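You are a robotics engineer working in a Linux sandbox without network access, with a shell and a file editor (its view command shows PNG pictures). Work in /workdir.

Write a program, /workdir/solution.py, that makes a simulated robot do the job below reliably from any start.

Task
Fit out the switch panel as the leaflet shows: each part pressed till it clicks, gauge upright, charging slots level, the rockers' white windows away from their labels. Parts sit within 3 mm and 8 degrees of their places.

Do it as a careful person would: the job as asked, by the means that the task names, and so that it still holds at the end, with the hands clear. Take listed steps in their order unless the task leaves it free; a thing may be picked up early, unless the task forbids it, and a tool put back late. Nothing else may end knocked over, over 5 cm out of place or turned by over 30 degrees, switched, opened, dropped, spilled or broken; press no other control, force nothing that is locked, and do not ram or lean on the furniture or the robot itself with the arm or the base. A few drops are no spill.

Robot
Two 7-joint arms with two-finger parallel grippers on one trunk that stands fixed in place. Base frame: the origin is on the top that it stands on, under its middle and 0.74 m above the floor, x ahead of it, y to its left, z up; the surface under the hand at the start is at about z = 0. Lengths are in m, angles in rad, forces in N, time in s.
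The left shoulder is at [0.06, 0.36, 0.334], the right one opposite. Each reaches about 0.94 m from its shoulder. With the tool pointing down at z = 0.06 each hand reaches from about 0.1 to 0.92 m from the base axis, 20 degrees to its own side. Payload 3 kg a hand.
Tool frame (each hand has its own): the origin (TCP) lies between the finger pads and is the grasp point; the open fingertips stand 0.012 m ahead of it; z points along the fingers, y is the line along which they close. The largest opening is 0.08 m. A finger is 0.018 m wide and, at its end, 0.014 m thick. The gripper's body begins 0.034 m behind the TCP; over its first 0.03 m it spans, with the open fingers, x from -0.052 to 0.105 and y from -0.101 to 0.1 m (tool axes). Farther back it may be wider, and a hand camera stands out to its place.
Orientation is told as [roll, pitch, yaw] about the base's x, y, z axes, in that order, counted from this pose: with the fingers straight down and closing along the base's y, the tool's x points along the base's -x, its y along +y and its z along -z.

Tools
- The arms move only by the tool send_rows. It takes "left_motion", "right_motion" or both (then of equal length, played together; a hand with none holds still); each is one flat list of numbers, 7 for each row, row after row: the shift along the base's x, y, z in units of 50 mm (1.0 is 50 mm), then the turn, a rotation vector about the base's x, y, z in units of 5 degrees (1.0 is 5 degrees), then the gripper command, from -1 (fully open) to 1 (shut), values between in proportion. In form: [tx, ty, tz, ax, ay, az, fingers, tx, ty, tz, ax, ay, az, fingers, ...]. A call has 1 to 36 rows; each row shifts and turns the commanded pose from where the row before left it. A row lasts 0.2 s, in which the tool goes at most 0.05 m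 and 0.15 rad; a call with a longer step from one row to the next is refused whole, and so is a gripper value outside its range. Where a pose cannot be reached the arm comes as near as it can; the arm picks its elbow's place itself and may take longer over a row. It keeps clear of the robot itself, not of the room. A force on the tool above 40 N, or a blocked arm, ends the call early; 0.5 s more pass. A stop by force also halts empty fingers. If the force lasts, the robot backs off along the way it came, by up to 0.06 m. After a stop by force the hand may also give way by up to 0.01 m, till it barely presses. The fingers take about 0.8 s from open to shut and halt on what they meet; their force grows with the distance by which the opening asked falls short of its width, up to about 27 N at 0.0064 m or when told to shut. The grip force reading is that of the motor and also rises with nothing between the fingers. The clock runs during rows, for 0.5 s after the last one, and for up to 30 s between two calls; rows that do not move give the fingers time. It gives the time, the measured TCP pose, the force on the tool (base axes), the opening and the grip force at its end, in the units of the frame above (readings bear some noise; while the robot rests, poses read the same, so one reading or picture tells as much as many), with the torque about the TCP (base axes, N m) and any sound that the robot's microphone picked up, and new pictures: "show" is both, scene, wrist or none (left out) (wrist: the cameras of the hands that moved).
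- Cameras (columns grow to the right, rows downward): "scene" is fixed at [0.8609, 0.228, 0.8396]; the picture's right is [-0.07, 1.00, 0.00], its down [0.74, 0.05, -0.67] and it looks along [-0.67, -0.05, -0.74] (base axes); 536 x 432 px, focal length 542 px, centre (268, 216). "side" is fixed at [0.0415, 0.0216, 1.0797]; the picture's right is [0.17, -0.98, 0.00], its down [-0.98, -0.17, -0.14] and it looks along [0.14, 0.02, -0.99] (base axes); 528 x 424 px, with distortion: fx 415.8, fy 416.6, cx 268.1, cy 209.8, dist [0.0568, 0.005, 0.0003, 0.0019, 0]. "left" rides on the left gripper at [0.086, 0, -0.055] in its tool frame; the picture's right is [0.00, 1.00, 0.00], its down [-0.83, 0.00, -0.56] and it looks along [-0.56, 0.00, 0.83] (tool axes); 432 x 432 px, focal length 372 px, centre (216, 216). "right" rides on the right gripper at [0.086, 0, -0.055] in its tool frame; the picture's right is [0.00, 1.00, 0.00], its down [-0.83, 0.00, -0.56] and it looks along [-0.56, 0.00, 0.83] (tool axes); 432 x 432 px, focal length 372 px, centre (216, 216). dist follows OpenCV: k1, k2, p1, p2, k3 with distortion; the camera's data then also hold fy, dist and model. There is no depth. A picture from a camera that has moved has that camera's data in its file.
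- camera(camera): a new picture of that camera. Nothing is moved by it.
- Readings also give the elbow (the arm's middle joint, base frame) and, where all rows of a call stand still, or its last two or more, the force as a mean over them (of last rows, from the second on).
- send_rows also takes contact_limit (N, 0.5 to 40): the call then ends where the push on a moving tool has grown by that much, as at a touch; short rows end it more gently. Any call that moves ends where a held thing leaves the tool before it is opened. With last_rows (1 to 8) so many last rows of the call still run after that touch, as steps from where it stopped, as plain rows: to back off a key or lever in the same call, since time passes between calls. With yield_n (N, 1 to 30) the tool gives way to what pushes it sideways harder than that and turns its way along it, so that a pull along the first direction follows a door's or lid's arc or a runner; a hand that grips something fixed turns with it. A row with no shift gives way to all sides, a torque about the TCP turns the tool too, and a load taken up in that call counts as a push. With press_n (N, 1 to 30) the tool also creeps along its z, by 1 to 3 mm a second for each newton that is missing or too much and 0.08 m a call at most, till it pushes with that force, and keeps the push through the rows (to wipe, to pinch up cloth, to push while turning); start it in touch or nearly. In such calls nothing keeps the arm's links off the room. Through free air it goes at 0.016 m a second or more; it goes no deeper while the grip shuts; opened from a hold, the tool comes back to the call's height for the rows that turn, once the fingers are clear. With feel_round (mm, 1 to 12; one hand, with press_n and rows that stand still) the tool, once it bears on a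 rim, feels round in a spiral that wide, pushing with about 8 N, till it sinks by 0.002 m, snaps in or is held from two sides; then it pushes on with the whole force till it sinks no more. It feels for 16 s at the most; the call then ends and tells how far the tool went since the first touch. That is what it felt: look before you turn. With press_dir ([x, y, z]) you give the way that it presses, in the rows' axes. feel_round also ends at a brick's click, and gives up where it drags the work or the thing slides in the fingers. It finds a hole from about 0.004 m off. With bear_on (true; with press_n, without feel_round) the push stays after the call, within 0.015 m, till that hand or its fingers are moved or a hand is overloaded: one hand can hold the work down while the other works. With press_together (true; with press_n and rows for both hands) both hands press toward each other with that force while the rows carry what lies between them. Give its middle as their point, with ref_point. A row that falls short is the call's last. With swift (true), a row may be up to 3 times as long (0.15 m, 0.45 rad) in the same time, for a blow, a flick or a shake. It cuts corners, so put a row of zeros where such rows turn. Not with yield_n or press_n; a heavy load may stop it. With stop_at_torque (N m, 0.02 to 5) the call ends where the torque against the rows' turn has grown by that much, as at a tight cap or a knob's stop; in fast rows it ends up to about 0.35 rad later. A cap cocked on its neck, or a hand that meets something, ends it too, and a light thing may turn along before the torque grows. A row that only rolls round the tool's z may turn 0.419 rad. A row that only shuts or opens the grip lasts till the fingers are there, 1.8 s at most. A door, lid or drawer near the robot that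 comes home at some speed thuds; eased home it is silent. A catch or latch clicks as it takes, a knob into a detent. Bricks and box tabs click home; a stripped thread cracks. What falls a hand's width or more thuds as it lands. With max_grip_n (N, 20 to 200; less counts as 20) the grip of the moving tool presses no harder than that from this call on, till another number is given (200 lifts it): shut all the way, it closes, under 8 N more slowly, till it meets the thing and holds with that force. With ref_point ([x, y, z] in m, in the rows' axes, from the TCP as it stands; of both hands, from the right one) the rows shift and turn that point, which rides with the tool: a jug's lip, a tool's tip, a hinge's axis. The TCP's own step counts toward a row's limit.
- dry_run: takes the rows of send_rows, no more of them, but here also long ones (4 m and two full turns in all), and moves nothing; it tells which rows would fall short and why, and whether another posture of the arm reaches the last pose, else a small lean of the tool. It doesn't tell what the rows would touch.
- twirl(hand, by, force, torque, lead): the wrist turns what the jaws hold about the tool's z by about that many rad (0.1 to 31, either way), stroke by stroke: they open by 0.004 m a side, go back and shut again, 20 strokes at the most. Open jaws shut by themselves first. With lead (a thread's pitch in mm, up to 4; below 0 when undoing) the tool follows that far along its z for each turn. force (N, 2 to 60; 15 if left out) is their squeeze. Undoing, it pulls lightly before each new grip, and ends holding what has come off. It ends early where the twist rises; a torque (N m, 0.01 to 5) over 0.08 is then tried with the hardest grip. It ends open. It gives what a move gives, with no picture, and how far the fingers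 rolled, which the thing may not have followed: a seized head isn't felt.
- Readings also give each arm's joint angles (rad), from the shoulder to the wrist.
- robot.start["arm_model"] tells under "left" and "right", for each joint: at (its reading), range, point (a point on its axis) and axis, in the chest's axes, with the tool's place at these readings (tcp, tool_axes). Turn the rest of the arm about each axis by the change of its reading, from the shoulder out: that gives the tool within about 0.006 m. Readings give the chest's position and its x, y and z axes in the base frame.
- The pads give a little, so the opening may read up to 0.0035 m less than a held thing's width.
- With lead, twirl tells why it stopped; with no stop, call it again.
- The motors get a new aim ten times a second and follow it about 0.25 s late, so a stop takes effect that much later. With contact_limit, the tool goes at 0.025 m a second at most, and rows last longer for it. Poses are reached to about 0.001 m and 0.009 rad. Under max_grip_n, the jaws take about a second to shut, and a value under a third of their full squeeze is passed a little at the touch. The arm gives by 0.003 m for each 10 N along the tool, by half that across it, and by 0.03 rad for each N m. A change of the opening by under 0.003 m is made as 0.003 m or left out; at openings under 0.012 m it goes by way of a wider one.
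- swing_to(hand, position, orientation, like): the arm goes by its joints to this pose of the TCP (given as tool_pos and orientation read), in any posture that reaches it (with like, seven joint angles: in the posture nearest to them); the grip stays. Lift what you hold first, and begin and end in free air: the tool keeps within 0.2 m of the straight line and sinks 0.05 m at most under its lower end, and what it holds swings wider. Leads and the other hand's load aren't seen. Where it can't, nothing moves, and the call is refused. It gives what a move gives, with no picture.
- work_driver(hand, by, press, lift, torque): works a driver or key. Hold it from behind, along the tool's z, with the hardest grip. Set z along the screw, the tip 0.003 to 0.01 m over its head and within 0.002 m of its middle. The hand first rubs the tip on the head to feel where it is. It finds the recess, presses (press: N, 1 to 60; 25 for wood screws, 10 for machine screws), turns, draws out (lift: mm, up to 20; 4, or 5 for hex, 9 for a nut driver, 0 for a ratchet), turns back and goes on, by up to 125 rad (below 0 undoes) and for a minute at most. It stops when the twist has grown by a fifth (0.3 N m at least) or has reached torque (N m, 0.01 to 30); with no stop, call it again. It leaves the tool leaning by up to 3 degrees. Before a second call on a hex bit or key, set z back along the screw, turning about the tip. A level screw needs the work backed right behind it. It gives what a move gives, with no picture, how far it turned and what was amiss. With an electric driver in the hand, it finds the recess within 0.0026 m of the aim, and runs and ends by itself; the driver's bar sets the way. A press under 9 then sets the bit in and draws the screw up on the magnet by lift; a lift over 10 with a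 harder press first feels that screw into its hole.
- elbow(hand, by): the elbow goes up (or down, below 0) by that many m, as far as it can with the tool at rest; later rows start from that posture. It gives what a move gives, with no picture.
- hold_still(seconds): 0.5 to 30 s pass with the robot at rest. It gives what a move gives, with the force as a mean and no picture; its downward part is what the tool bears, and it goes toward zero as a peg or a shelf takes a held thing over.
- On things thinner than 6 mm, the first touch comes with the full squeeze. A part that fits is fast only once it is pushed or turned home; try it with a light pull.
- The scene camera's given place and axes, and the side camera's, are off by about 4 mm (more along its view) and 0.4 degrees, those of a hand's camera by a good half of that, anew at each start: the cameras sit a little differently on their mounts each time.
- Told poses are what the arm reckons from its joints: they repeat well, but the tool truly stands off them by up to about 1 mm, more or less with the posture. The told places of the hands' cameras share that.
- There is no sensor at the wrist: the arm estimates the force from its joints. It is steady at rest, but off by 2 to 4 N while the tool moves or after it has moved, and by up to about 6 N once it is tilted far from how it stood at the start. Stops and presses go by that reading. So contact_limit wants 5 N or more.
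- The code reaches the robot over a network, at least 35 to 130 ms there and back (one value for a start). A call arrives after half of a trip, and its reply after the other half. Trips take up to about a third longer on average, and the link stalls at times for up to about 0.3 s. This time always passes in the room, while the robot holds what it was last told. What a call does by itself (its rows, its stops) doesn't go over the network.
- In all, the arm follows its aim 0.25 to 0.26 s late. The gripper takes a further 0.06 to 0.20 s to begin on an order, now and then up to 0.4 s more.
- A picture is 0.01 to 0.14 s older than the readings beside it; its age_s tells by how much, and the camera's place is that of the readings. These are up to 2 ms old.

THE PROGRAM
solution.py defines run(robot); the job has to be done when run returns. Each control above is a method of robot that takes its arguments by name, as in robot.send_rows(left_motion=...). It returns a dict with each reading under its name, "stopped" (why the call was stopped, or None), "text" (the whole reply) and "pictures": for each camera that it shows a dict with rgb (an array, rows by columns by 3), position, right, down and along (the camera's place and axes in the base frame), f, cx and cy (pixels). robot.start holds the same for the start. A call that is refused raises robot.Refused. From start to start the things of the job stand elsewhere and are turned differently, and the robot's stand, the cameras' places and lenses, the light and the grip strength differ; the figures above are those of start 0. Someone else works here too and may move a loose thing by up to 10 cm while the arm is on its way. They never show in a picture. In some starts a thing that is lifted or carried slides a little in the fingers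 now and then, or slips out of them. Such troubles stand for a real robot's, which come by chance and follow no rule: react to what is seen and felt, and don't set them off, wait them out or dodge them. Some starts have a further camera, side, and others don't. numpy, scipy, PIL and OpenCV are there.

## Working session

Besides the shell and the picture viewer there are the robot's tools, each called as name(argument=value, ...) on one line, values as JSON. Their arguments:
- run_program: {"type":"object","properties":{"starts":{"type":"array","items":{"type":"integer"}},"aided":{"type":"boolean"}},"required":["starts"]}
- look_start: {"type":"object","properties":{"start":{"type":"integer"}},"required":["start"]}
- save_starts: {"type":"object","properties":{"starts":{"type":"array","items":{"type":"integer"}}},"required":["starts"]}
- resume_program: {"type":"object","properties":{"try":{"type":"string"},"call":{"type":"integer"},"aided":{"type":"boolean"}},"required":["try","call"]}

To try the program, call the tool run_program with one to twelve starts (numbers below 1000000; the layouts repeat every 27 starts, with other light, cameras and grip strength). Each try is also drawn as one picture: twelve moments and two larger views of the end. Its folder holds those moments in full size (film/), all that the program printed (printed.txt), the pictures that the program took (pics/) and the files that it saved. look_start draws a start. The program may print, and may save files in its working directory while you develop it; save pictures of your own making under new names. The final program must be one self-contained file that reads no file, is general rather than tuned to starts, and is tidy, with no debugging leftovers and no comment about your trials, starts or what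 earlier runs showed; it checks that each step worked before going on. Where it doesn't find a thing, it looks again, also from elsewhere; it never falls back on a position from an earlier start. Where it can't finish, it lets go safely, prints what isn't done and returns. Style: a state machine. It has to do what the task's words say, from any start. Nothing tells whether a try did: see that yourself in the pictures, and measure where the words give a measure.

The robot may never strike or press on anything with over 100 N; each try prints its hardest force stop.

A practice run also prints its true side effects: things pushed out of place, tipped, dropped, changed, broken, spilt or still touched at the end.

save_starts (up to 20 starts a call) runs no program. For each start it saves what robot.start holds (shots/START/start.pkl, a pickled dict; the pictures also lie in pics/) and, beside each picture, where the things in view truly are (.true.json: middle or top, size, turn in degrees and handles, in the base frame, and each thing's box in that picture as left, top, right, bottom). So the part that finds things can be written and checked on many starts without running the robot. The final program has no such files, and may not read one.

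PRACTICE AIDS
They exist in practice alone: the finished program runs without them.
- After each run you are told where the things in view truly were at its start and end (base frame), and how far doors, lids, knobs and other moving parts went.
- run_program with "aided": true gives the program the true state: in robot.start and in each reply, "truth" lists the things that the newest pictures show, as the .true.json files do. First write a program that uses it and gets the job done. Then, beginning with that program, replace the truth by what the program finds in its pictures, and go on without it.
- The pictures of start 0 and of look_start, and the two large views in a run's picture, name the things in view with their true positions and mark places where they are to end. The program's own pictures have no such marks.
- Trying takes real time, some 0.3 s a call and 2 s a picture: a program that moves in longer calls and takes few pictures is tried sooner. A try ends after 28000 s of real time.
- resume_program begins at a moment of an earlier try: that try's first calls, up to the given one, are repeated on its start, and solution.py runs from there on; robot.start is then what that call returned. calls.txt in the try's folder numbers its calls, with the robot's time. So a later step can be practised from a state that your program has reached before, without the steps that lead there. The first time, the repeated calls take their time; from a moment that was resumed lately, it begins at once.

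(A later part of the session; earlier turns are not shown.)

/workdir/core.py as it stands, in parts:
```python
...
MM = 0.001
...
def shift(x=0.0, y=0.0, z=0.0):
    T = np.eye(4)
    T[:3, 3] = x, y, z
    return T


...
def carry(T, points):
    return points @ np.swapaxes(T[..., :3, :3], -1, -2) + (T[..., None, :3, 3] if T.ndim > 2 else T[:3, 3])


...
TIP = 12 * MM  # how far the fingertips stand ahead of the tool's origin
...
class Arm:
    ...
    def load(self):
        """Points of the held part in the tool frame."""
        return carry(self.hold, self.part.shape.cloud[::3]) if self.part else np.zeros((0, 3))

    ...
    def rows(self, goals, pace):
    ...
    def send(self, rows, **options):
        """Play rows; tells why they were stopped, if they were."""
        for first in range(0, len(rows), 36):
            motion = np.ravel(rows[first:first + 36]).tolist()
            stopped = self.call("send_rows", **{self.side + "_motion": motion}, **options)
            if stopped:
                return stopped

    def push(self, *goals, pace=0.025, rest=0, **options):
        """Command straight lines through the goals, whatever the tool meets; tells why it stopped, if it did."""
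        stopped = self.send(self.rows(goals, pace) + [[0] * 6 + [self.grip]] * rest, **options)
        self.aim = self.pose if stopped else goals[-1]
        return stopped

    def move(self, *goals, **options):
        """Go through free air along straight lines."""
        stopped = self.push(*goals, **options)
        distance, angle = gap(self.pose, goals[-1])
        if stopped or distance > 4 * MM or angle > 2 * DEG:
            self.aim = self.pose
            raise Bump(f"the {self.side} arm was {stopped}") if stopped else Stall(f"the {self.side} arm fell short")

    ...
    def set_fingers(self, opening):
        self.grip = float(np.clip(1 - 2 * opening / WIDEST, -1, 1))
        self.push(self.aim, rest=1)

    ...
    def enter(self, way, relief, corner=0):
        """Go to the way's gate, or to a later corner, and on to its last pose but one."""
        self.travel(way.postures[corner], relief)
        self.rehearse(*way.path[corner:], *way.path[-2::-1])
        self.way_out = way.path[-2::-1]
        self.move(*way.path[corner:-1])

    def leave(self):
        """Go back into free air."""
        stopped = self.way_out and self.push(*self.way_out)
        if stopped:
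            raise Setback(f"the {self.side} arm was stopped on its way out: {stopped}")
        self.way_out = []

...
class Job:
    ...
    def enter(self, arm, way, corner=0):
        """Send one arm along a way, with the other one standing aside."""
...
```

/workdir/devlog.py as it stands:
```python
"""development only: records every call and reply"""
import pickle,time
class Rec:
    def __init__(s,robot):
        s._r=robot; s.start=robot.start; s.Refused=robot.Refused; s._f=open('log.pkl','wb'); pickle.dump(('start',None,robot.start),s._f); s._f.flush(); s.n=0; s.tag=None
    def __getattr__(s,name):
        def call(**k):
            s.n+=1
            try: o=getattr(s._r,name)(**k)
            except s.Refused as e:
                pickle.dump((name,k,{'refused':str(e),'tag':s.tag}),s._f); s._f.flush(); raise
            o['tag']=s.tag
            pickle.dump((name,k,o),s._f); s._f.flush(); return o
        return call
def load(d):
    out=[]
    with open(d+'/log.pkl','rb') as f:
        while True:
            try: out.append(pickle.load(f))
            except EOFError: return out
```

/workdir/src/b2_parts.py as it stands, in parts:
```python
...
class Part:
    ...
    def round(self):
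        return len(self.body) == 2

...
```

resume_program(try="045_start303", call=1500)

```text
start 303: the program ran to its end; ended at 2454 s after 0 calls; force stops 0; side effects: none; picture: runs/046_start303/film.png
truly, at the start (base frame, m): switch panel middle [0.27, -0.015, 0.026], turned -90.0 degrees; battery gauge middle [0.272, -0.255, 0.02], turned 107.0 degrees; charging outlet middle [0.142, 0.069, 0.021], turned -22.0 degrees; power outlet middle [0.428, -0.054, 0.015], turned 26.0 degrees; dimmer unit middle [0.197, -0.281, 0.016], turned -67.0 degrees; dimmer knob middle [0.396, -0.266, 0.01], turned -89.0 degrees; yellow rocker switch middle [0.21, 0.252, 0.012], turned 166.0 degrees; blue rocker switch middle [0.374, -0.198, 0.012], turned -147.0 degrees; green rocker switch middle [0.203, 0.182, 0.012], turned -88.0 degrees; red rocker switch middle [0.386, 0.014, 0.012], turned -10.0 degrees; strainer bowl middle [0.3, 0.355, 0.028], turned -90.0 degrees; leaflet middle [0.593, 0.027, 0.133], turned -89.0 degrees; heat gun switch middle [0.867, -0.124, 0.219], turned to -24.0 degrees (shut -24.0, open 24.0); strainer screen middle [0.22, 0.355, 0.026], turned -90.0 degrees; bench rag middle [0.9, -0.258, 0.162], its own corners [[0.999, -0.288, 0.161], [0.999, -0.288, 0.163], [0.803, -0.286, 0.163], [0.801, -0.286, 0.161]], 66% lying open; heat gun middle [0.892, -0.057, 0.193], turned 82.0 degrees
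truly, at the end (base frame, m): switch panel middle [0.27, -0.015, 0.026], turned -90.0 degrees; battery gauge middle [0.307, 0.071, 0.043], turned -90.0 degrees; charging outlet middle [0.306, 0.0, 0.042], turned -91.0 degrees; power outlet middle [0.306, -0.055, 0.042], turned -111.0 degrees; dimmer unit middle [0.211, -0.307, 0.016], turned -105.0 degrees; dimmer knob middle [0.436, -0.334, 0.01], turned -84.0 degrees; yellow rocker switch middle [0.21, 0.252, 0.012], turned 166.0 degrees; blue rocker switch middle [-0.047, 1.107, 0.012], turned -135.0 degrees; green rocker switch middle [0.242, -0.043, 0.046], turned -90.0 degrees; red rocker switch middle [0.385, 0.012, 0.012], turned -10.0 degrees; leaflet middle [0.593, 0.027, 0.133], turned -89.0 degrees; strainer screen middle [0.22, 0.355, 0.026], turned -90.0 degrees; strainer bowl middle [0.3, 0.355, 0.028], turned -90.0 degrees; rack upright middle [0.267, -0.378, 0.058], turned -90.0 degrees; rack upright middle [0.267, -0.43, 0.058], turned -90.0 degrees; upright holder middle [0.26, -0.43, 0.012], turned -90.0 degrees
truly, parts that move: heat gun switch turns from -24 (shut) to 24 (open) degrees: -24 at the start, -24 to -24 on the way, -24 at the end
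clock: 2453.6
left_tool_pos: [0.2424, 0.0082, 0.0831]
left_orientation: [0.007, 0.286, 1.569]
left_contact_force: [0.2, -1.4, -1.7]
left_moment: [-0.01, 0.13, -0.11]
left_width: 0.0
left_finger_force: 21.4
left_joint angles: [0.435, 0.223, 0.798, 2.742, 1.131, -0.054, 1.63]
left_elbow: [0.15, 0.253, 0.629]
right_tool_pos: [0.2133, -0.7534, 0.5024]
right_orientation: [-0.03, -0.031, -0.398]
right_contact_force: [0.8, -0.8, 1.4]
right_moment: [0.19, 0.21, 0.11]
right_width: 0.0524
right_finger_force: 0.0
right_joint angles: [-1.148, -0.452, -0.04, 2.103, -0.016, 1.447, -0.785]
right_elbow: [0.0311, -0.303, 0.6539]
left joints allow a turn about the tool's z of: [6.283, -0.524]
chest position: [-0.0, 0.0001, 0.334]
chest axes: [[1.0, 0.0, 0.0], [0.0, 1.0, 0.0], [0.0, 0.0, 1.0]]
{'stopped': None}
```

```bash
cd /workdir && export OPENBLAS_NUM_THREADS=1 && cat devrun.py | head -120; cat > t116.py <<'E'
import sys,devlog,glob,os,numpy as np
for d in sorted(glob.glob(sys.argv[1])):
    if not os.path.exists(d+'/log.pkl'): continue
    try: L=devlog.load(d)
    except Exception as e: print(d,'bad'); continue
    for i,(n,k,o) in enumerate(L):
        s=str(o.get('stopped'))
        if 'limit at' in s or ('force' in s and 'contact' not in s):
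            h='left' if 'left_motion' in k or k.get('hand')=='left' else 'right'
            print(d[5:],i,n,{a:b for a,b in k.items() if 'motion' not in a and a not in('like','position','orientation')},s[:150],o.get('heard'),o[h+'_contact_force'],o[h+'_tool_pos'],o[h+'_width'])
E
python t116.py 'runs/044*'
```

```text
"""development harness: logs states, fits and truth; can resume from a saved state"""
import os
os.environ['OPENBLAS_NUM_THREADS']='1'
import core,pickle,time,traceback,sys
from core import *
from devlog import Rec
NAMES={'gauge':'battery gauge','charging outlet':'charging outlet','power outlet':'power outlet','dimmer':'dimmer unit','knob':'dimmer knob',**{c+' rocker':c+' rocker switch' for c in ROCKER_COLOURS}}
def overlay(view,shape,Ts,hidden=None,sc=2):
    im=cv2.resize(view.rgb[:,:,::-1].astype(np.uint8),None,fx=sc,fy=sc,interpolation=cv2.INTER_CUBIC)
    for T,col in zip(Ts,[(0,255,0),(0,0,255),(255,255,0)]):
        _,uv,_=view.edge_points(shape,inverse(view.pose)@T,hidden or (lambda p:np.zeros(len(p),bool)))
        for u in uv: cv2.circle(im,tuple(np.round((u+0.5)*sc-0.5).astype(int).tolist()),1,col,-1)
    return im
def run(robot,stop=None):
    rec=Rec(robot); log=open('trace.txt','w'); os.makedirs('st',exist_ok=True); os.makedirs('fit',exist_ok=True)
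    def say(*a): print(*a,file=log,flush=True)
    job=Job(rec) if 'arm_model' in robot.start and robot.start.get('clock',0)<0.01 else None; state=job and job.raise_hands
    if job is None:
        path=open('/workdir/resume.txt').read().split()
        job,name=pickle.load(open(path[0],'rb')); job.link.robot=rec; job.link.readings.update(robot.start); state=getattr(job,path[1] if len(path)>1 else name); rec.n=int(path[0].split('/')[-1][:4])
    fit0=core.fit; cur=['']
    def fit(shape,T,sights,frame,sigmas):
        R,m=fit0(shape,T,sights,frame,sigmas); part=next((p for p in job.bench.parts if p.shape is shape),None); name=part.name if part else 'panel'
        t=next((t for t in job.link.readings.get('truth') or [] if t['name']==NAMES.get(name,'switch panel')),None); e=''
        if t: e=f" truth-err {((carry(R,shape.middle)-t['centre'])*1e3).round(1)} tilt {np.arccos(R[2,2].clip(-1,1))/DEG:.0f}/{t['tilt']} yaw {heading(R)/DEG:.0f}/{t['yaw']}"
        d=step_of(inverse(frame)@R@inverse(T)@frame)
        say(f"      fit {name[:6]} m {m:.2f} moved {(d[:3]*1e3).round(1)} {(d[3:]/DEG).round(1)}{e}")
        cv2.imwrite(f'fit/{rec.n:04d}_{cur[0]}_{name[:3]}.jpg',np.hstack([overlay(view,shape,[R],hidden) for view,hidden in sights]))
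        return R,m
    core.fit=fit
    t0=time.time()
    while state:
        cur[0]=state.__name__
        job.link.robot=None
        for p in job.bench.parts: p.shape.aspects={}
        pickle.dump((job,cur[0]),open(f'st/{rec.n:04d}_{cur[0]}.pkl','wb')); job.link.robot=rec
        m=job.move
        say(f"{rec.n} t={job.link.readings['clock']:.0f}/{time.time()-t0:.0f} {cur[0]} [{job.part.name}]"+(f" {m.arm.side} {m.grasp.kind} {m.cost:.1f}" if m and cur[0] in('approach','hold_out','carry_to_seat','pick') else ''))
        if stop and stop(job,cur[0]): break
        try: state=state()
        except Setback as e:
            job.trouble,state=e,job.recover; say('   !!',e)
        except Exception:
            say(traceback.format_exc()); traceback.print_exc(); break
044_start200 98 send_rows {'contact_limit': 6} stopped in row 7 (left hand): the force on the tool changed by as much as was asked; the commanded pose now lies on the row's line, as far along as th None [-0.3, -0.3, 4.8] [0.2979, 0.0029, 0.0752] 0.0
044_start200 135 send_rows {'contact_limit': 6} stopped in row 7 (left hand): the force on the tool changed by as much as was asked; the commanded pose now lies on the row's line, as far along as th None [-0.4, -2.0, 2.3] [0.2264, 0.0064, 0.0756] 0.0
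044_start200 199 send_rows {'contact_limit': 6} stopped in row 7 (right hand): the force on the tool changed by as much as was asked; the commanded pose now lies on the row's line, as far along as t None [-2.2, -1.4, 1.2] [0.1725, 0.011, 0.0757] 0.0
044_start200 291 send_rows {'contact_limit': 6} stopped in row 7 (right hand): the force on the tool changed by as much as was asked; the commanded pose now lies on the row's line, as far along as t None [-2.3, -0.3, 3.2] [0.1097, 0.0145, 0.0749] 0.0129
044_start200 333 send_rows {'contact_limit': 6} stopped in row 7 (left hand): the force on the tool changed by as much as was asked; the commanded pose now lies on the row's line, as far along as th None [-0.6, -0.8, 1.7] [0.1124, 0.0134, 0.096] 0.0
044_start200 557 send_rows {'contact_limit': 6} stopped in row 7 (right hand): the force on the tool changed by as much as was asked; the commanded pose now lies on the row's line, as far along as t None [-0.6, 0.8, 1.8] [0.1382, 0.077, 0.0807] 0.0
044_start200 628 send_rows {'contact_limit': 6} stopped in row 7 (left hand): the force on the tool changed by as much as was asked; the commanded pose now lies on the row's line, as far along as th None [0.2, -0.7, 2.7] [0.1837, 0.0732, 0.0817] 0.0
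044_start200 630 send_rows {} stopped in row 1 (left hand): the force on the tool passed its limit at 44 N (the readings are from after the stop); the commanded pose is now the mea snap [0.2, -1.1, 1.2] [0.1847, 0.0733, 0.0805] 0.0
044_start200 717 send_rows {'contact_limit': 6} stopped in row 7 (right hand): the force on the tool changed by as much as was asked; the commanded pose now lies on the row's line, as far along as t None [-1.8, 0.5, 3.5] [0.2507, 0.0706, 0.0807] 0.0
044_start200 783 send_rows {'contact_limit': 6} stopped in row 7 (left hand): the force on the tool changed by as much as was asked; the commanded pose now lies on the row's line, as far along as th None [0.2, -1.5, 1.2] [0.2948, 0.0672, 0.0813] 0.0
044_start201 344 send_rows {'contact_limit': 6} stopped in row 7 (left hand): the force on the tool changed by as much as was asked; the commanded pose now lies on the row's line, as far along as th None [-0.5, -0.8, 0.1] [0.2189, -0.1234, 0.0782] 0.0
044_start201 512 send_rows {'contact_limit': 6} stopped in row 7 (left hand): the force on the tool changed by as much as was asked; the commanded pose now lies on the row's line, as far along as th None [-1.5, -0.6, 0.2] [0.2242, -0.0494, 0.076] 0.0
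044_start201 577 send_rows {'contact_limit': 6} stopped in row 7 (right hand): the force on the tool changed by as much as was asked; the commanded pose now lies on the row's line, as far along as t None [-0.1, -0.4, -0.1] [0.2278, 0.0066, 0.076] 0.0
044_start201 669 send_rows {'contact_limit': 6} stopped in row 7 (right hand): the force on the tool changed by as much as was asked; the commanded pose now lies on the row's line, as far along as t None [-0.9, 0.6, -0.6] [0.2292, 0.0554, 0.0747] 0.0129
044_start201 712 send_rows {'contact_limit': 6} stopped in row 7 (left hand): the force on the tool changed by as much as was asked; the commanded pose now lies on the row's line, as far along as th None [-1.7, 0.5, 1.6] [0.2272, 0.0659, 0.0951] 0.0
044_start201 778 send_rows {'contact_limit': 6} stopped in row 7 (right hand): the force on the tool changed by as much as was asked; the commanded pose now lies on the row's line, as far along as t None [-0.9, 0.3, -1.2] [0.2934, 0.0504, 0.0821] 0.0
044_start201 846 send_rows {'contact_limit': 6} stopped in row 7 (left hand): the force on the tool changed by as much as was asked; the commanded pose now lies on the row's line, as far along as th None [-0.9, -0.7, 0.8] [0.2905, -0.0155, 0.081] 0.0
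044_start201 1024 send_rows {'contact_limit': 6} stopped in row 7 (left hand): the force on the tool changed by as much as was asked; the commanded pose now lies on the row's line, as far along as th None [-1.1, -0.5, 2.1] [0.2897, -0.0673, 0.082] 0.0
044_start201 1102 send_rows {'contact_limit': 6} stopped in row 7 (left hand): the force on the tool changed by as much as was asked; the commanded pose now lies on the row's line, as far along as th None [-1.6, -1.3, 2.0] [0.2843, -0.1226, 0.0801] 0.0
044_start202 98 send_rows {'contact_limit': 6} stopped in row 7 (left hand): the force on the tool changed by as much as was asked; the commanded pose now lies on the row's line, as far along as th None [1.8, -1.6, 1.0] [0.3077, 0.0702, 0.0755] 0.0
044_start202 141 send_rows {'contact_limit': 6} stopped in row 7 (right hand): the force on the tool changed by as much as was asked; the commanded pose now lies on the row's line, as far along as t None [-0.4, -2.0, 0.4] [0.3052, 0.0001, 0.0756] 0.0
044_start202 204 send_rows {'contact_limit': 6} stopped in row 7 (left hand): the force on the tool changed by as much as was asked; the commanded pose now lies on the row's line, as far along as th None [2.1, -0.7, 3.3] [0.3017, -0.0591, 0.0763] 0.0
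044_start202 301 send_rows {'contact_limit': 6} stopped in row 7 (left hand): the force on the tool changed by as much as was asked; the commanded pose now lies on the row's line, as far along as th None [2.6, -0.3, 1.5] [0.3089, -0.1111, 0.0733] 0.013
044_start202 367 send_rows {'contact_limit': 6} stopped in row 7 (left hand): the force on the tool changed by as much as was asked; the commanded pose now lies on the row's line, as far along as th None [1.6, 0.5, 3.0] [0.3073, -0.1104, 0.0935] 0.0
044_start202 460 send_rows {'contact_limit': 6} stopped in row 7 (right hand): the force on the tool changed by as much as was asked; the commanded pose now lies on the row's line, as far along as t None [0.7, -1.1, 3.0] [0.2439, -0.1002, 0.0799] 0.0
044_start202 526 send_rows {'contact_limit': 6} stopped in row 7 (left hand): the force on the tool changed by as much as was asked; the commanded pose now lies on the row's line, as far along as th None [1.8, -1.1, 1.1] [0.2435, -0.042, 0.0799] 0.0
044_start202 599 send_rows {'contact_limit': 6} stopped in row 7 (left hand): the force on the tool changed by as much as was asked; the commanded pose now lies on the row's line, as far along as th None [0.8, 1.4, -1.0] [0.244, 0.0081, 0.0812] 0.0
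044_start202 669 send_rows {'contact_limit': 6} stopped in row 7 (left hand): the force on the tool changed by as much as was asked; the commanded pose now lies on the row's line, as far along as th snap [0.4, 0.0, 0.4] [0.2438, 0.0652, 0.0808] 0.0
044_start203 96 send_rows {'contact_limit': 6} stopped in row 7 (left hand): the force on the tool changed by as much as was asked; the commanded pose now lies on the row's line, as far along as th None [0.6, -0.9, 4.8] [0.3047, 0.0712, 0.0753] 0.0
044_start203 136 send_rows {'contact_limit': 6} stopped in row 7 (left hand): the force on the tool changed by as much as was asked; the commanded pose now lies on the row's line, as far along as th snap [-1.0, 1.7, 1.7] [0.3056, -0.0008, 0.0746] 0.0
044_start203 201 send_rows {'contact_limit': 6} stopped in row 7 (right hand): the force on the tool changed by as much as was asked; the commanded pose now lies on the row's line, as far along as t None [3.0, 0.7, 1.4] [0.3076, -0.0536, 0.0755] 0.0
044_start203 298 send_rows {'contact_limit': 6} stopped in row 7 (right hand): the force on the tool changed by as much as was asked; the commanded pose now lies on the row's line, as far along as t snap [2.1, 0.1, 0.6] [0.3067, -0.1072, 0.0749] 0.0132
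044_start203 299 send_rows {} stopped in row 1 (right hand): the force on the tool passed its limit at 63 N (the readings are from after the stop); the commanded pose is now the me None [2.2, 2.1, 3.0] [0.3068, -0.1073, 0.0756] 0.0129
044_start203 300 send_rows {} stopped in row 1 (right hand): the force on the tool passed its limit at 40 N (the readings are from after the stop); the commanded pose is now the me None [2.4, 1.6, 4.2] [0.3064, -0.1075, 0.0749] 0.0129
044_start204 102 send_rows {'contact_limit': 6} stopped in row 7 (left hand): the force on the tool changed by as much as was asked; the commanded pose now lies on the row's line, as far along as th None [0.2, 0.7, 1.8] [0.2911, -0.0574, 0.0778] 0.0
044_start204 141 send_rows {'contact_limit': 6} stopped in row 7 (left hand): the force on the tool changed by as much as was asked; the commanded pose now lies on the row's line, as far along as th None [-0.6, 0.0, 2.4] [0.2146, -0.0547, 0.0753] 0.0
044_start204 215 send_rows {'contact_limit': 6} stopped in row 7 (left hand): the force on the tool changed by as much as was asked; the commanded pose now lies on the row's line, as far along as th None [0.6, -0.3, 2.6] [0.1614, -0.0522, 0.0758] 0.0
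044_start204 326 send_rows {'contact_limit': 6} stopped in row 7 (left hand): the force on the tool changed by as much as was asked; the commanded pose now lies on the row's line, as far along as th None [1.9, 1.6, 2.2] [0.1002, -0.0483, 0.075] 0.0129
044_start204 366 send_rows {'contact_limit': 6} stopped in row 7 (left hand): the force on the tool changed by as much as was asked; the commanded pose now lies on the row's line, as far along as th None [0.6, 1.7, 2.4] [0.1028, -0.0444, 0.095] 0.0
044_start204 369 send_rows {} stopped in row 1 (left hand): the force on the tool passed its limit at 40 N (the readings are from after the stop); the commanded pose is now the mea snap [-0.6, 0.6, -0.4] [0.1029, -0.044, 0.094] 0.0003
044_start204 453 send_rows {'contact_limit': 8} stopped in row 8 (right hand): the force on the tool changed by as much as was asked; the commanded pose now lies on the row's line, as far along as t None [-2.8, 0.8, 0.1] [0.1231, 0.0145, 0.0971] 0.0361
044_start204 460 send_rows {'contact_limit': 6} stopped in row 7 (right hand): the force on the tool changed by as much as was asked; the commanded pose now lies on the row's line, as far along as t None [-1.1, -0.1, 2.0] [0.1172, 0.0143, 0.0818] 0.0
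044_start204 522 send_rows {'contact_limit': 6} stopped in row 7 (left hand): the force on the tool changed by as much as was asked; the commanded pose now lies on the row's line, as far along as th snap [-0.2, 0.8, 0.4] [0.1839, 0.0111, 0.0801] 0.0
044_start204 592 send_rows {'contact_limit': 6} stopped in row 7 (left hand): the force on the tool changed by as much as was asked; the commanded pose now lies on the row's line, as far along as th None [2.8, -0.1, 2.4] [0.2344, 0.0084, 0.0797] 0.0
044_start204 663 send_rows {'contact_limit': 6} stopped in row 7 (left hand): the force on the tool changed by as much as was asked; the commanded pose now lies on the row's line, as far along as th None [-0.2, -0.6, 1.7] [0.2911, 0.0107, 0.0807] 0.0
044_start205 92 send_rows {'contact_limit': 8} stopped in row 21 (left hand): the force on the tool changed by as much as was asked; the commanded pose now lies on the row's line, as far along as t None [0.8, 2.3, 0.9] [0.3215, 0.0277, 0.0673] 0.055
044_start205 98 send_rows {'contact_limit': 6} stopped in row 7 (left hand): the force on the tool changed by as much as was asked; the commanded pose now lies on the row's line, as far along as th None [1.0, 2.1, 0.6] [0.3206, 0.027, 0.076] 0.0
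044_start205 271 send_rows {'contact_limit': 6} stopped in row 7 (right hand): the force on the tool changed by as much as was asked; the commanded pose now lies on the row's line, as far along as t None [1.5, 1.4, 1.5] [0.321, -0.0435, 0.075] 0.0
044_start205 370 send_rows {'contact_limit': 6} stopped in row 7 (left hand): the force on the tool changed by as much as was asked; the commanded pose now lies on the row's line, as far along as th None [0.6, 1.3, 2.5] [0.3199, -0.0986, 0.076] 0.0
044_start205 462 send_rows {'contact_limit': 6} stopped in row 7 (left hand): the force on the tool changed by as much as was asked; the commanded pose now lies on the row's line, as far along as th None [-1.8, 1.6, 1.6] [0.3197, -0.162, 0.0751] 0.0128
044_start205 502 send_rows {'contact_limit': 6} stopped in row 7 (left hand): the force on the tool changed by as much as was asked; the commanded pose now lies on the row's line, as far along as th None [-0.1, 1.9, 2.6] [0.32, -0.157, 0.0939] 0.0
044_start205 598 send_rows {'contact_limit': 6} stopped in row 7 (left hand): the force on the tool changed by as much as was asked; the commanded pose now lies on the row's line, as far along as th None [1.1, 0.9, 0.3] [0.256, -0.1473, 0.0819] 0.0
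044_start205 712 send_rows {'contact_limit': 6} stopped in row 7 (left hand): the force on the tool changed by as much as was asked; the commanded pose now lies on the row's line, as far along as th None [-1.9, 2.5, 4.8] [0.2564, -0.087, 0.0799] 0.0
044_start205 777 send_rows {'contact_limit': 6} stopped in row 7 (right hand): the force on the tool changed by as much as was asked; the commanded pose now lies on the row's line, as far along as t None [1.0, 1.5, 1.8] [0.256, -0.0291, 0.0792] 0.0
044_start205 842 send_rows {'contact_limit': 6} stopped in row 7 (right hand): the force on the tool changed by as much as was asked; the commanded pose now lies on the row's line, as far along as t None [1.5, 1.5, 2.4] [0.2639, 0.0273, 0.0804] 0.0
```

```bash
cd /workdir && export OPENBLAS_NUM_THREADS=1 && cat > t117.py <<'E'
import sys,devlog,numpy as np
L=devlog.load('runs/'+sys.argv[1])
for i in range(int(sys.argv[2]),int(sys.argv[3])):
    n,k,o=L[i]
    h='left' if 'left_motion' in k or k.get('hand')=='left' else 'right'
    if n!='send_rows': print(i,n,o.get('clock')); continue
    m=np.reshape(k[h+'_motion'],(-1,7))
    print(i,o['clock'],h,len(m),(m[:,:3].sum(0)*50).round(1),{a:b for a,b in k.items() if 'motion' not in a},str(o['stopped'])[30:90],o.get('heard'),o[h+'_contact_force'],o[h+'_tool_pos'],o[h+'_orientation'],o[h+'_width'])
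E
python t117.py 044_start203 292 304; echo; python t117.py 044_start200 625 633; echo;  python t117.py 044_start204 363 372; grep -n "^29[4-9] \|^30[0-3] " runs/044_start203/calls.txt; cat src/b2_parts.py | head -90
```

```text
292 450.9 right 17 [  0.    0.  -24.9] {'contact_limit': 8}  None [0.9, 0.1, 1.7] [0.307, -0.1109, 0.07] [0.005, -0.3, 1.566] 0.033
293 452.2 right 2 [0. 0. 0.] {}  None [0.8, 0.0, 2.0] [0.307, -0.1109, 0.07] [0.005, -0.3, 1.566] 0.0488
294 453.3 right 2 [ 0.  0. 50.] {}  None [1.0, 0.6, 1.7] [0.3072, -0.1115, 0.1199] [0.002, -0.293, 1.562] 0.0488
295 camera None
296 455.5 right 2 [0. 0. 0.] {}  None [1.5, 1.4, 1.0] [0.3073, -0.1116, 0.1197] [0.005, -0.3, 1.562] 0.0129
297 456.5 right 2 [ -0.1   4.3 -29.6] {}  None [0.6, 2.2, 3.4] [0.3073, -0.1076, 0.0904] [0.005, -0.3, 1.564] 0.0129
298 458.5 right 7 [  0.   0. -20.] {'contact_limit': 6}  the force on the tool changed by as much as was asked; the  snap [2.1, 0.1, 0.6] [0.3067, -0.1072, 0.0749] [0.009, -0.3, 1.56] 0.0132
299 459.1 right 1 [0. 0. 0.] {}  the force on the tool passed its limit at 63 N (the reading None [2.2, 2.1, 3.0] [0.3068, -0.1073, 0.0756] [0.001, -0.297, 1.565] 0.0129
300 460.2 right 3 [-0.  -4.3 44.9] {}  the force on the tool passed its limit at 40 N (the reading None [2.4, 1.6, 4.2] [0.3064, -0.1075, 0.0749] [0.005, -0.3, 1.562] 0.0129
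301 461.9 right 5 [ 0.  -3.6 80.3] {}  None [2.0, 0.9, 0.6] [0.3059, -0.1105, 0.155] [-0.009, -0.297, 1.574] 0.0129
302 463.3 left 2 [0. 0. 0.] {}  None [0.5, -2.0, 1.3] [0.213, 0.754, 0.5029] [0.033, -0.03, 0.398] 0.0502
303 swing_to 465.5

625 camera None
626 929.2 left 2 [0. 0. 0.] {}  None [-0.6, -2.6, -0.7] [0.1881, 0.0738, 0.1252] [0.002, -0.309, 3.084] 0.0
627 930.2 left 2 [ -4.4  -0.3 -27.8] {}  None [-0.1, -1.6, 1.5] [0.1833, 0.073, 0.0975] [0.002, -0.311, 3.084] 0.0
628 932.2 left 7 [  0.   0. -20.] {'contact_limit': 6} the force on the tool changed by as much as was asked; the c None [0.2, -0.7, 2.7] [0.1837, 0.0732, 0.0817] [0.002, -0.309, 3.084] 0.0
629 933.0 left 1 [ 0.   0.  -2.2] {}  None [-1.3, 0.2, 9.5] [0.1839, 0.0731, 0.0815] [0.0, -0.309, 3.084] 0.0
630 934.0 left 1 [-0.2  0.1 -2.2] {} the force on the tool passed its limit at 44 N (the readings snap [0.2, -1.1, 1.2] [0.1847, 0.0733, 0.0805] [0.0, -0.309, 3.084] 0.0
631 934.8 left 1 [0. 0. 0.] {}  None [0.1, -0.9, 2.0] [0.1847, 0.0733, 0.0804] [0.0, -0.309, 3.084] 0.0
632 935.9 left 3 [ 3.2  0.5 43.6] {}  None [-0.7, -1.7, -0.8] [0.1874, 0.0736, 0.1242] [0.0, -0.307, 3.084] 0.0

363 camera None
364 519.3 left 2 [0. 0. 0.] {}  None [-0.3, 0.4, 0.2] [0.1055, -0.0496, 0.1313] [0.0, 0.166, -1.103] 0.0
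365 520.0 left 1 [ -3.2   5.4 -21.1] {}  None [0.2, -0.1, 0.7] [0.1027, -0.0441, 0.1105] [0.0, 0.166, -1.103] 0.0
366 522.0 left 7 [  0.   0. -20.] {'contact_limit': 6} the force on the tool changed by as much as was asked; the c None [0.6, 1.7, 2.4] [0.1028, -0.0444, 0.095] [0.0, 0.166, -1.103] 0.0
367 522.8 left 1 [ 0.   0.  -2.2] {}  None [0.5, 3.7, 8.6] [0.1028, -0.0445, 0.0949] [0.0, 0.164, -1.101] 0.0
368 523.5 left 1 [-0.   0.3 -2.2] {}  None [0.6, 5.7, 15.3] [0.1029, -0.0447, 0.0946] [0.002, 0.164, -1.101] 0.0
369 524.4 left 1 [ 0.   0.6 -2.2] {} the force on the tool passed its limit at 40 N (the readings snap [-0.6, 0.6, -0.4] [0.1029, -0.044, 0.094] [0.002, 0.161, -1.103] 0.0003
370 525.2 left 1 [0. 0. 0.] {}  None [-1.0, 0.6, 0.1] [0.103, -0.0439, 0.0939] [0.0, 0.162, -1.103] 0.0
371 526.2 left 2 [ 2.9 -5.6 36.9] {}  None [-0.1, 0.3, -0.6] [0.1061, -0.0492, 0.1308] [-0.002, 0.168, -1.103] 0.0
294:294 453.4 s camera
295:295 455.5 s send_rows
296:296 456.5 s send_rows
297:297 458.5 s send_rows
298:298 459.1 s send_rows
299:299 460.2 s send_rows
300:300 461.9 s send_rows
301:301 463.3 s send_rows
302:302 465.5 s swing_to
303:303 467.7 s swing_to
# ==================================================================================== the hand

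CAMERA_MOUNT = shift(0.086, 0, -0.055) @ turn("y", -34.25 * DEG) @ turn("z", 90 * DEG)
TIP = 12 * MM  # how far the fingertips stand ahead of the tool's origin
WIDEST = 80 * MM


class Fingertips:
    """The clean edges of the fully opened black fingertips, in the tool frame. They tell how the camera sits."""
    LINES = MM * np.array([[(9, 41.75, 9), (9, 48.1, 9.05)], [(-9, 41.25, -5.7), (-9, 48.1, -5.9)], [(9, 49.25, 7.4), (9, 49.45, -4.9)],
                           [(7, 47.6, -6.9), (-7, 47.5, -6.9)], [(-9, 40.4, -5.9), (-9, 40.15, 0)]])

    def outline(self, eye):
        starts, ends = np.vstack([self.LINES, self.LINES * [1, -1, 1]]).transpose(1, 0, 2)
        return np.linspace(starts, ends, 8).reshape(-1, 3), np.tile(unit(ends - starts), (8, 1))


def hand_boxes(opening):
    """Low and high corners of the hand's boxes in the tool frame; the last four are the fingers."""
    half = opening / 2 / MM
    boxes = [[(-32, -102, -126), (32, 102, -34)], [(-52, -25, -75), (-30, 25, -34)],
             [(65, -22, -85), (108, 22, -34)], [(30, -22, -126), (80, 22, -60)]]
    for wide, thick, back, front in [(10.5, 27, -34, -8), (9, 15, -8, 12)]:
        boxes += [[(-wide, half, back), (wide, half + thick, front)], [(-wide, -half - thick, back), (wide, -half, front)]]
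    return MM * np.array(boxes)


@functools.lru_cache(None)
def hand_points(opening_mm):
    """Points on the hand's body and on its fingers, in the tool frame."""
    clouds = []
    for (low, high), spacing in zip(hand_boxes(opening_mm * MM), [10 * MM] * 4 + [5 * MM] * 4):
        grid = np.stack(np.meshgrid(*[np.linspace(a, b, 2 + int((b - a) / spacing)) for a, b in zip(low, high)]), -1).reshape(-1, 3)
        clouds.append(grid[((grid == low) | (grid == high)).any(1)])
    return np.vstack(clouds[:4]), np.vstack(clouds[4:])


@functools.lru_cache(None)
def hand_solids(opening_mm):
    return [Solid(None, [(z, *(high - low)[:2] / 2) for z in (low[2], high[2])], (low + high)[:2] / 2)
            for low, high in hand_boxes(opening_mm * MM) / MM]


def hand_gap(points, opening):
    """The least distance of points, given in the tool frame, from the hand."""
    low, high = hand_boxes(opening).transpose(1, 0, 2)[:, :, None]
    return np.linalg.norm(np.maximum(np.maximum(low - points, points - high), 0), axis=2).min()


# ======================================================================== the panel and its parts

HUES = {"red": 0, "blue": 121, "teal": 178, "green": -144, "yellow": -78, "wood": -53}  # in degrees, of the tints
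PAINTS = ["black", "grey", "white", *HUES]
PANEL_TOP = 51 * MM
ROCKER_COLOURS = ["red", "green", "blue", "yellow"]
ROCKER_COLUMNS = [-84, -28, 28, 84]
ROCKER_ROW, LABEL_ROW, ROUND_ROW = -28, -63, 36

# The panel's frame: origin in the middle of its top, x along it, y from the labels to the round holes.
PANEL = Shape(
    Solid("wood", [(-51, 130, 75), (0, 130, 75)]),
    Solid("black", [(0.05, 24.1)], (-86, ROUND_ROW)), Solid("black", [(0.05, 14.1)], (-15, ROUND_ROW)),
    Solid("black", [(0.05, 12.6)], (40, ROUND_ROW)), Solid("black", [(0.05, 12.1, 12.1)], (96, ROUND_ROW)),
    *[Solid("black", [(0.05, 10.6, 18.6)], (x, ROCKER_ROW)) for x in ROCKER_COLUMNS],
    *[Solid(None, [(0.05, 21.75, 7.2)], (x, LABEL_ROW)) for x in ROCKER_COLUMNS], spacing=2.5 * MM, lowest_edge=-MM)


@dataclass(eq=False)
class Grasp:
    tool: np.ndarray  # the tool's pose in the part's frame
    width: float
    kind: str  # "head": fit for seating the part, "body": for handing it over, "rough": only for shifting it on the bench
    cost: float


@dataclass(eq=False)
class Part:
    """A part's frame has z along its axis and its origin on the face that comes to rest on the seat."""
    name: str
    paint: str  # the paint by which it is spotted
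    shape: Shape
    head: tuple  # where it is held for seating, in mm: the fingertips' height, then radius or half x and half y
    body: tuple  # where else it is held: the lower end's height, then the same
    seat: np.ndarray = None  # its place in the panel's frame
    turns: tuple = (0,)  # the turns in degrees about its axis by which it may be seated
    depth: float = None  # how far it travels into its seat
    marks: tuple = None  # what tells its turn: 1 for light or -1 for dark marks, the face's height and strokes, in mm
    pose: np.ndarray = None  # where it rests; None while it is held or lost
    last_place: np.ndarray = None  # where it was when it got lost
    leans: bool = False
```

```bash
cd /workdir && export OPENBLAS_NUM_THREADS=1 && tail -3 runs/044_start202/calls.txt; ls runs/044_start202/st | grep -E "press|check" | tr '\n' ' '; cat runs/044_start202/printed.txt | cut -c1-150; sed -n 90,200p src/b2_parts.py; cat devlog.py | head -40
```

```text
676 981.3 s swing_to
677 984.1 s swing_to
678 986.3 s swing_to
0094_check.pkl 0095_press.pkl 0105_check.pkl 0137_check.pkl 0138_press.pkl 0149_check.pkl 0200_check.pkl 0201_press.pkl 0211_check.pkl 0297_check.pkl 0298_press.pkl 0308_check.pkl 0363_check.pkl 0364_press.pkl 0374_check.pkl 0456_check.pkl 0457_press.pkl 0466_check.pkl 0522_check.pkl 0523_press.pkl 0532_check.pkl 0595_check.pkl 0596_press.pkl 0605_check.pkl 0665_check.pkl 0666_press.pkl 0672_check.pkl The gauge has clicked, 0.1 mm and 0.5 degrees from its place.
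The charging outlet has clicked, 1.4 mm and 0.8 degrees from its place.
The power outlet has clicked, 1.1 mm and 0.3 degrees from its place.
The dimmer has clicked, 0.2 mm and 0.3 degrees from its place.
The knob has clicked, 0.2 mm and 0.3 degrees from its place.
The red rocker has clicked, 0.6 mm and 0.9 degrees from its place.
The green rocker has clicked, 0.8 mm and 0.7 degrees from its place.
The blue rocker has clicked, 0.5 mm and 1.4 degrees from its place.
The yellow rocker has clicked, 0.7 mm and 1.6 degrees from its place.
All parts are fitted and have clicked.
    leans: bool = False
    searches_in_vain: int = 0
    marks_read: bool = False
    seated: bool = False

    @property
    def round(self):
        return len(self.body) == 2

    @property
    def has_stem(self):
        """Whether it goes into a hole; if not, it has a bore that goes onto a shaft."""
        return self.shape.corners[:, 2].min() < 0

    def rests(self):
        """The poses in which it can lie on the bench, but for place and heading."""
        tilts = np.arange(0, 360, 0.5) * DEG
        rests = []
        for roll in (0,) if self.body[1] == self.body[-1] else (0, 90 * DEG):
            poses = turn("y", tilts) @ turn("z", roll) @ shift(*-self.shape.cloud.mean(0))
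            heights = -carry(poses, self.shape.corners)[..., 2].min(1)
            steady = np.flatnonzero(heights == ndimage.minimum_filter1d(heights, 61, mode="wrap"))
            for index in steady[tilts[steady] <= np.pi]:
                if roll == 0 or 0 < tilts[index] < np.pi:
                    rests.append(shift(z=heights[index]) @ poses[index])
        return rests

    def grasps(self):
        """The proper ways to hold it: by the head from above, and across the body."""
        grasps = []
        for roll in range(0, 360, 10 if self.round else 90):
            about = turn("z", roll * DEG)
            head_width, body_width = (2 * MM * (zone[1] if roll % 180 else zone[-1]) for zone in (self.head, self.body))
            for pitch in np.array([0, -9, 9, -18, 18, -27, 27]) * DEG:
                height = self.head[0] * MM + TIP * np.cos(pitch) + 9 * MM * abs(np.sin(pitch))
                grasps.append(Grasp(about @ shift(z=height) @ turn("y", pitch) @ DOWN, head_width, "head", 5 * abs(pitch) + 20 * head_width))
            for pitch, flip in itertools.product(np.array([82, 70, 94, 106, 118, 130, 160, 180]) * DEG, (0, np.pi)):
                tool = about @ shift(z=(self.body[0] + 7.5) * MM) @ turn("y", pitch) @ shift(z=(8 if self.round else 10) * MM)
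                grasps.append(Grasp(tool @ DOWN @ turn("z", flip), body_width, "body", 1.5 * abs(pitch - 85 * DEG)))
        return [grasp for grasp in grasps if hand_gap(carry(inverse(grasp.tool), self.shape.cloud), grasp.width + 3 * MM) > 0.3 * MM]

    def rough_grasp(self, tool):
        """The grasp that the fingers get if they shut at about this pose, or None if they would glance off."""
        x, y, z = carry(inverse(tool), self.shape.cloud).T
        sure, possible = ((abs(x) < 8.5 * MM + more) & (z < TIP - 1.5 * MM + more) for more in (-2 * MM, 2 * MM))
        if sure.sum() > 20 and z.min() > -28 * MM:
            low, high = y[possible].min(), y[possible].max()
            slope = max(y[sure].min() - low, high - y[sure].max()) / (4 * MM)
            if slope < (0.35 if self.round else 0.55) and high - low < WIDEST - 10 * MM:
                return Grasp(tool @ shift(y=(low + high) / 2), high - low, "rough", 5 * slope + 3 * ramp(TIP - z[sure].min(), 9 * MM, 4 * MM))


def stem(paint, length, *half, lead=2.4):
    """The piece of a part that goes through the panel, with a tapered lead."""
    return Solid(paint, [(-length, *np.subtract(half, 0.7 * lead)), (lead - length, *half), (0, *half)])


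def leaflet_parts():
    """The parts in the leaflet's order. The rockers get their seats when the labels have been read."""
    any_turn = tuple(range(0, 360, 15))
    ticks = [21 * np.array([np.cos(angle), np.sin(angle)] * 2) for angle in np.linspace(-45, 225, 21) * DEG]
    needle, figures = (2, 2, -14, -14), [(-2, 9, -2, 14), (2, 9, 2, 14), (7.5, -9, 7.5, -5), (12, -9, 12, -5), (-8, -13, 8, -13)]
    slots, window = [(-6, y, 6, y) for y in (-4.7, 4.7)], [(-5, y, 5, y) for y in (9, 11, 13)]
    gauge = Shape(stem("black", 28, 23.95, lead=2.85), Solid("grey", [(0, 28), (8.5, 28), (11.2, 26.4)]), Solid("white", [(11.25, 24.05)]))
    charging = Shape(stem("black", 30, 14.05), Solid("teal", [(0, 18), (9.2, 18), (11.2, 16.6)]))
    power = Shape(stem("grey", 30, 12.6), Solid("white", [(0, 16.55), (10.55, 16.55)]), Solid(None, [(10.6, 10.25)]))
    dimmer = Shape(stem("black", 22.35, 12.1, 12.1), Solid("grey", [(0, 16.9, 16.9), (8.75, 16.9, 16.9)]),
                   Solid("grey", [(8.75, 2.95), (20.3, 2.95), (21.75, 1.5)]))
    knob = Shape(Solid("black", [(0, 12.9), (17.9, 12.9), (20, 11.4)]))
    parts = [
        Part("gauge", "white", gauge, (3, 28), (-28, 24), shift(-86 * MM, ROUND_ROW * MM), (0,), 28 * MM, (-1, 11.2, [needle, *ticks, *figures])),
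        Part("charging outlet", "teal", charging, (3, 18), (-30, 14), shift(-15 * MM, ROUND_ROW * MM), (0, 180), 30 * MM, (1, 11.2, slots)),
        Part("power outlet", "white", power, (3, 16.6), (-30, 12.6), shift(40 * MM, ROUND_ROW * MM), any_turn, 30 * MM),
        Part("dimmer", "black", dimmer, (2.7, 17, 17), (-22.4, 12.1, 12.1), shift(96 * MM, ROUND_ROW * MM), (0, 90, 180, 270), 22.4 * MM),
        Part("knob", "black", knob, (7, 12.9), (-5, 12.9), shift(96 * MM, ROUND_ROW * MM, 9.5 * MM), any_turn, 12 * MM)]
    for colour in ROCKER_COLOURS:
        rocker = Shape(stem("black", 26.5, 10.5, 18.7), Solid("black", [(0, 12.9, 21.9), (3.55, 12.9, 21.9)]),
                       Solid(colour, [(3.55, 8.9, 16.85), (4.55, 10.5, 18.45), (13.65, 10.5, 18.45), (14.8, 9.35, 17.3)]))
        parts.append(Part(colour + " rocker", colour, rocker, (6, 10.5, 18.45), (-26.5, 10.5, 18.7), depth=26.5 * MM, marks=(1, 14.8, window)))
    return parts


"""development only: records every call and reply"""
import pickle,time
class Rec:
    def __init__(s,robot):
        s._r=robot; s.start=robot.start; s.Refused=robot.Refused; s._f=open('log.pkl','wb'); pickle.dump(('start',None,robot.start),s._f); s._f.flush(); s.n=0; s.tag=None
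    def __getattr__(s,name):
        def call(**k):
            s.n+=1
            try: o=getattr(s._r,name)(**k)
            except s.Refused as e:
                pickle.dump((name,k,{'refused':str(e),'tag':s.tag}),s._f); s._f.flush(); raise
            o['tag']=s.tag
            pickle.dump((name,k,o),s._f); s._f.flush(); return o
        return call
def load(d):
    out=[]
    with open(d+'/log.pkl','rb') as f:
        while True:
            try: out.append(pickle.load(f))
            except EOFError: return out
```

```bash
cd /workdir && export OPENBLAS_NUM_THREADS=1 && cat > probe_press.py <<'E'
import os
os.environ['OPENBLAS_NUM_THREADS']='1'
import sys,glob,pickle,re
sys.path.insert(0,'/workdir')
import core
from core import *
from devlog import Rec
def run(robot):
    rec=Rec(robot); rng=np.random.default_rng(1)
    files=sorted(glob.glob('/workdir/runs/044_start202/st/*_press.pkl'))
    last=pickle.load(open(sorted(glob.glob('/workdir/runs/044_start202/st/*.pkl'))[-1],'rb'))[0]
    last.link.robot=rec; last.link.readings.update(robot.start)
    for a in last.arms: a.aim=a.pose; a.way_out=[]
    for f in files:
        job=pickle.load(open(f,'rb'))[0]; part=job.part
        if part.name=='dimmer': continue
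        arm=next(a for a in last.arms if a.side==job.move.arm.side); over=job.move.arm.aim
        arm.set_fingers(0)
        last.enter(arm,job.move.way); arm.move(over)
        x,y,z=part.shape.corners.T; face=z[np.hypot(x,y)>8*MM].max()
        tips=carry(arm.aim,np.array([[-8*MM,0,TIP],[0,0,TIP+MM],[8*MM,0,TIP]]))
        touch0=shift(*(carry(part.pose,np.array([0,0,face]))-tips[tips[:,2].argmin()]))@arm.aim
        out=[]
        for i in range(22):
            touch=shift(*rng.uniform(-1.5*MM,1.5*MM,2))@touch0
            arm.push(shift(z=0.008)@touch)
            above=arm.aim
            s=arm.send(arm.rows([shift(z=-22*MM)@touch],1.5*MM)+[[0,0,0.5,0,0,0,arm.grip]],contact_limit=[19,27][i%2],last_rows=1)
            m=re.search(r'limit at (\d+)',str(s)); r=re.search(r'row (\d+)',str(s))
            out.append((r.group(1) if r else '-')+(f'!{m.group(1)}' if m else ''))
            arm.aim=arm.pose
        print(part.name,f'lean {np.degrees(np.arccos(-over[2,2])):.0f}',' '.join(out),flush=True)
        arm.push(over); arm.leave()
E
cat > solution.py <<'E'
import sys
sys.path.insert(0,'/workdir')
import probe_press
def run(robot):
    probe_press.run(robot)
E
```

```text
(no output)
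```

resume_program(try="044_start202", call=678, aided=true)

```text
start 202: the program ran to its end; ended at 1890 s after 430 calls; force stops 6, the hardest at 53 N; side effects: none; picture: runs/047_start202/film.png
truly, at the start (base frame, m): switch panel middle [0.27, -0.015, 0.026], turned -90.0 degrees; battery gauge middle [0.274, -0.23, 0.02], turned -9.0 degrees; charging outlet middle [0.442, -0.14, 0.021], turned 82.0 degrees; power outlet middle [0.448, -0.224, 0.015], turned -106.0 degrees; dimmer unit middle [0.433, 0.047, 0.016], turned 107.0 degrees; dimmer knob middle [0.148, -0.252, 0.01], turned -44.0 degrees; yellow rocker switch middle [0.236, 0.248, 0.012], turned 102.0 degrees; blue rocker switch middle [0.124, 0.087, 0.012], turned 20.0 degrees; green rocker switch middle [0.391, 0.174, 0.012], turned 104.0 degrees; red rocker switch middle [0.444, -0.033, 0.012], turned 116.0 degrees; leaflet middle [0.599, -0.015, 0.133], turned -90.0 degrees; red hose tail middle [0.381, 0.44, 0.031], turned -90.0 degrees; strainer bowl middle [0.3, 0.355, 0.028], turned -90.0 degrees; yellow hose tail middle [0.327, 0.44, 0.031], turned -90.0 degrees; hose tail holder middle [0.3, 0.44, 0.01], turned -90.0 degrees; blue hose tail middle [0.273, 0.44, 0.031], turned -90.0 degrees
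truly, at the end (base frame, m): switch panel middle [0.271, -0.014, 0.026], turned -90.0 degrees; battery gauge middle [0.306, 0.072, 0.043], turned -90.0 degrees; charging outlet middle [0.307, 0.001, 0.042], turned -89.0 degrees; power outlet middle [0.307, -0.054, 0.042], turned -104.0 degrees; dimmer unit middle [0.307, -0.11, 0.051], turned -90.0 degrees; dimmer knob middle [0.307, -0.11, 0.07], turned 161.0 degrees; yellow rocker switch middle [0.242, 0.07, 0.046], turned -90.0 degrees; blue rocker switch middle [0.243, 0.014, 0.046], turned -90.0 degrees; green rocker switch middle [0.243, -0.042, 0.046], turned -90.0 degrees; red rocker switch middle [0.243, -0.098, 0.046], turned -90.0 degrees; strainer screen middle [0.22, 0.355, 0.026], turned -90.0 degrees; strainer bowl middle [0.3, 0.355, 0.028], turned -90.0 degrees; leaflet middle [0.599, -0.015, 0.133], turned -90.0 degrees; blue hose tail middle [0.273, 0.44, 0.031], turned -90.0 degrees; yellow hose tail middle [0.327, 0.44, 0.031], turned -90.0 degrees; hose tail holder middle [0.3, 0.44, 0.01], turned -90.0 degrees
gauge lean 0 - - - - - - - - - - - - - - - - - - - - - -
charging outlet lean 0 - - - - - - - - - - - - - - - - - - - - - -
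power outlet lean 8 - - - - - - - - - - - - - - - - - - - - - -
knob lean 0 - - - - - - - - - - - - - - - - - - - - - -
red rocker lean 4 - - - - - - - - - - 8!40 7!53 8!40 - 8!40 - - 8!44 8!40 - - -
green rocker lean 3 - - - - - - - - - - - - - - - - - - - - - -
blue rocker lean 13 - - - - - - - - - - - - - - - - - - - - - -
yellow rocker lean 14 - - - - - - - - - - - - - - - - - - - - - -
```

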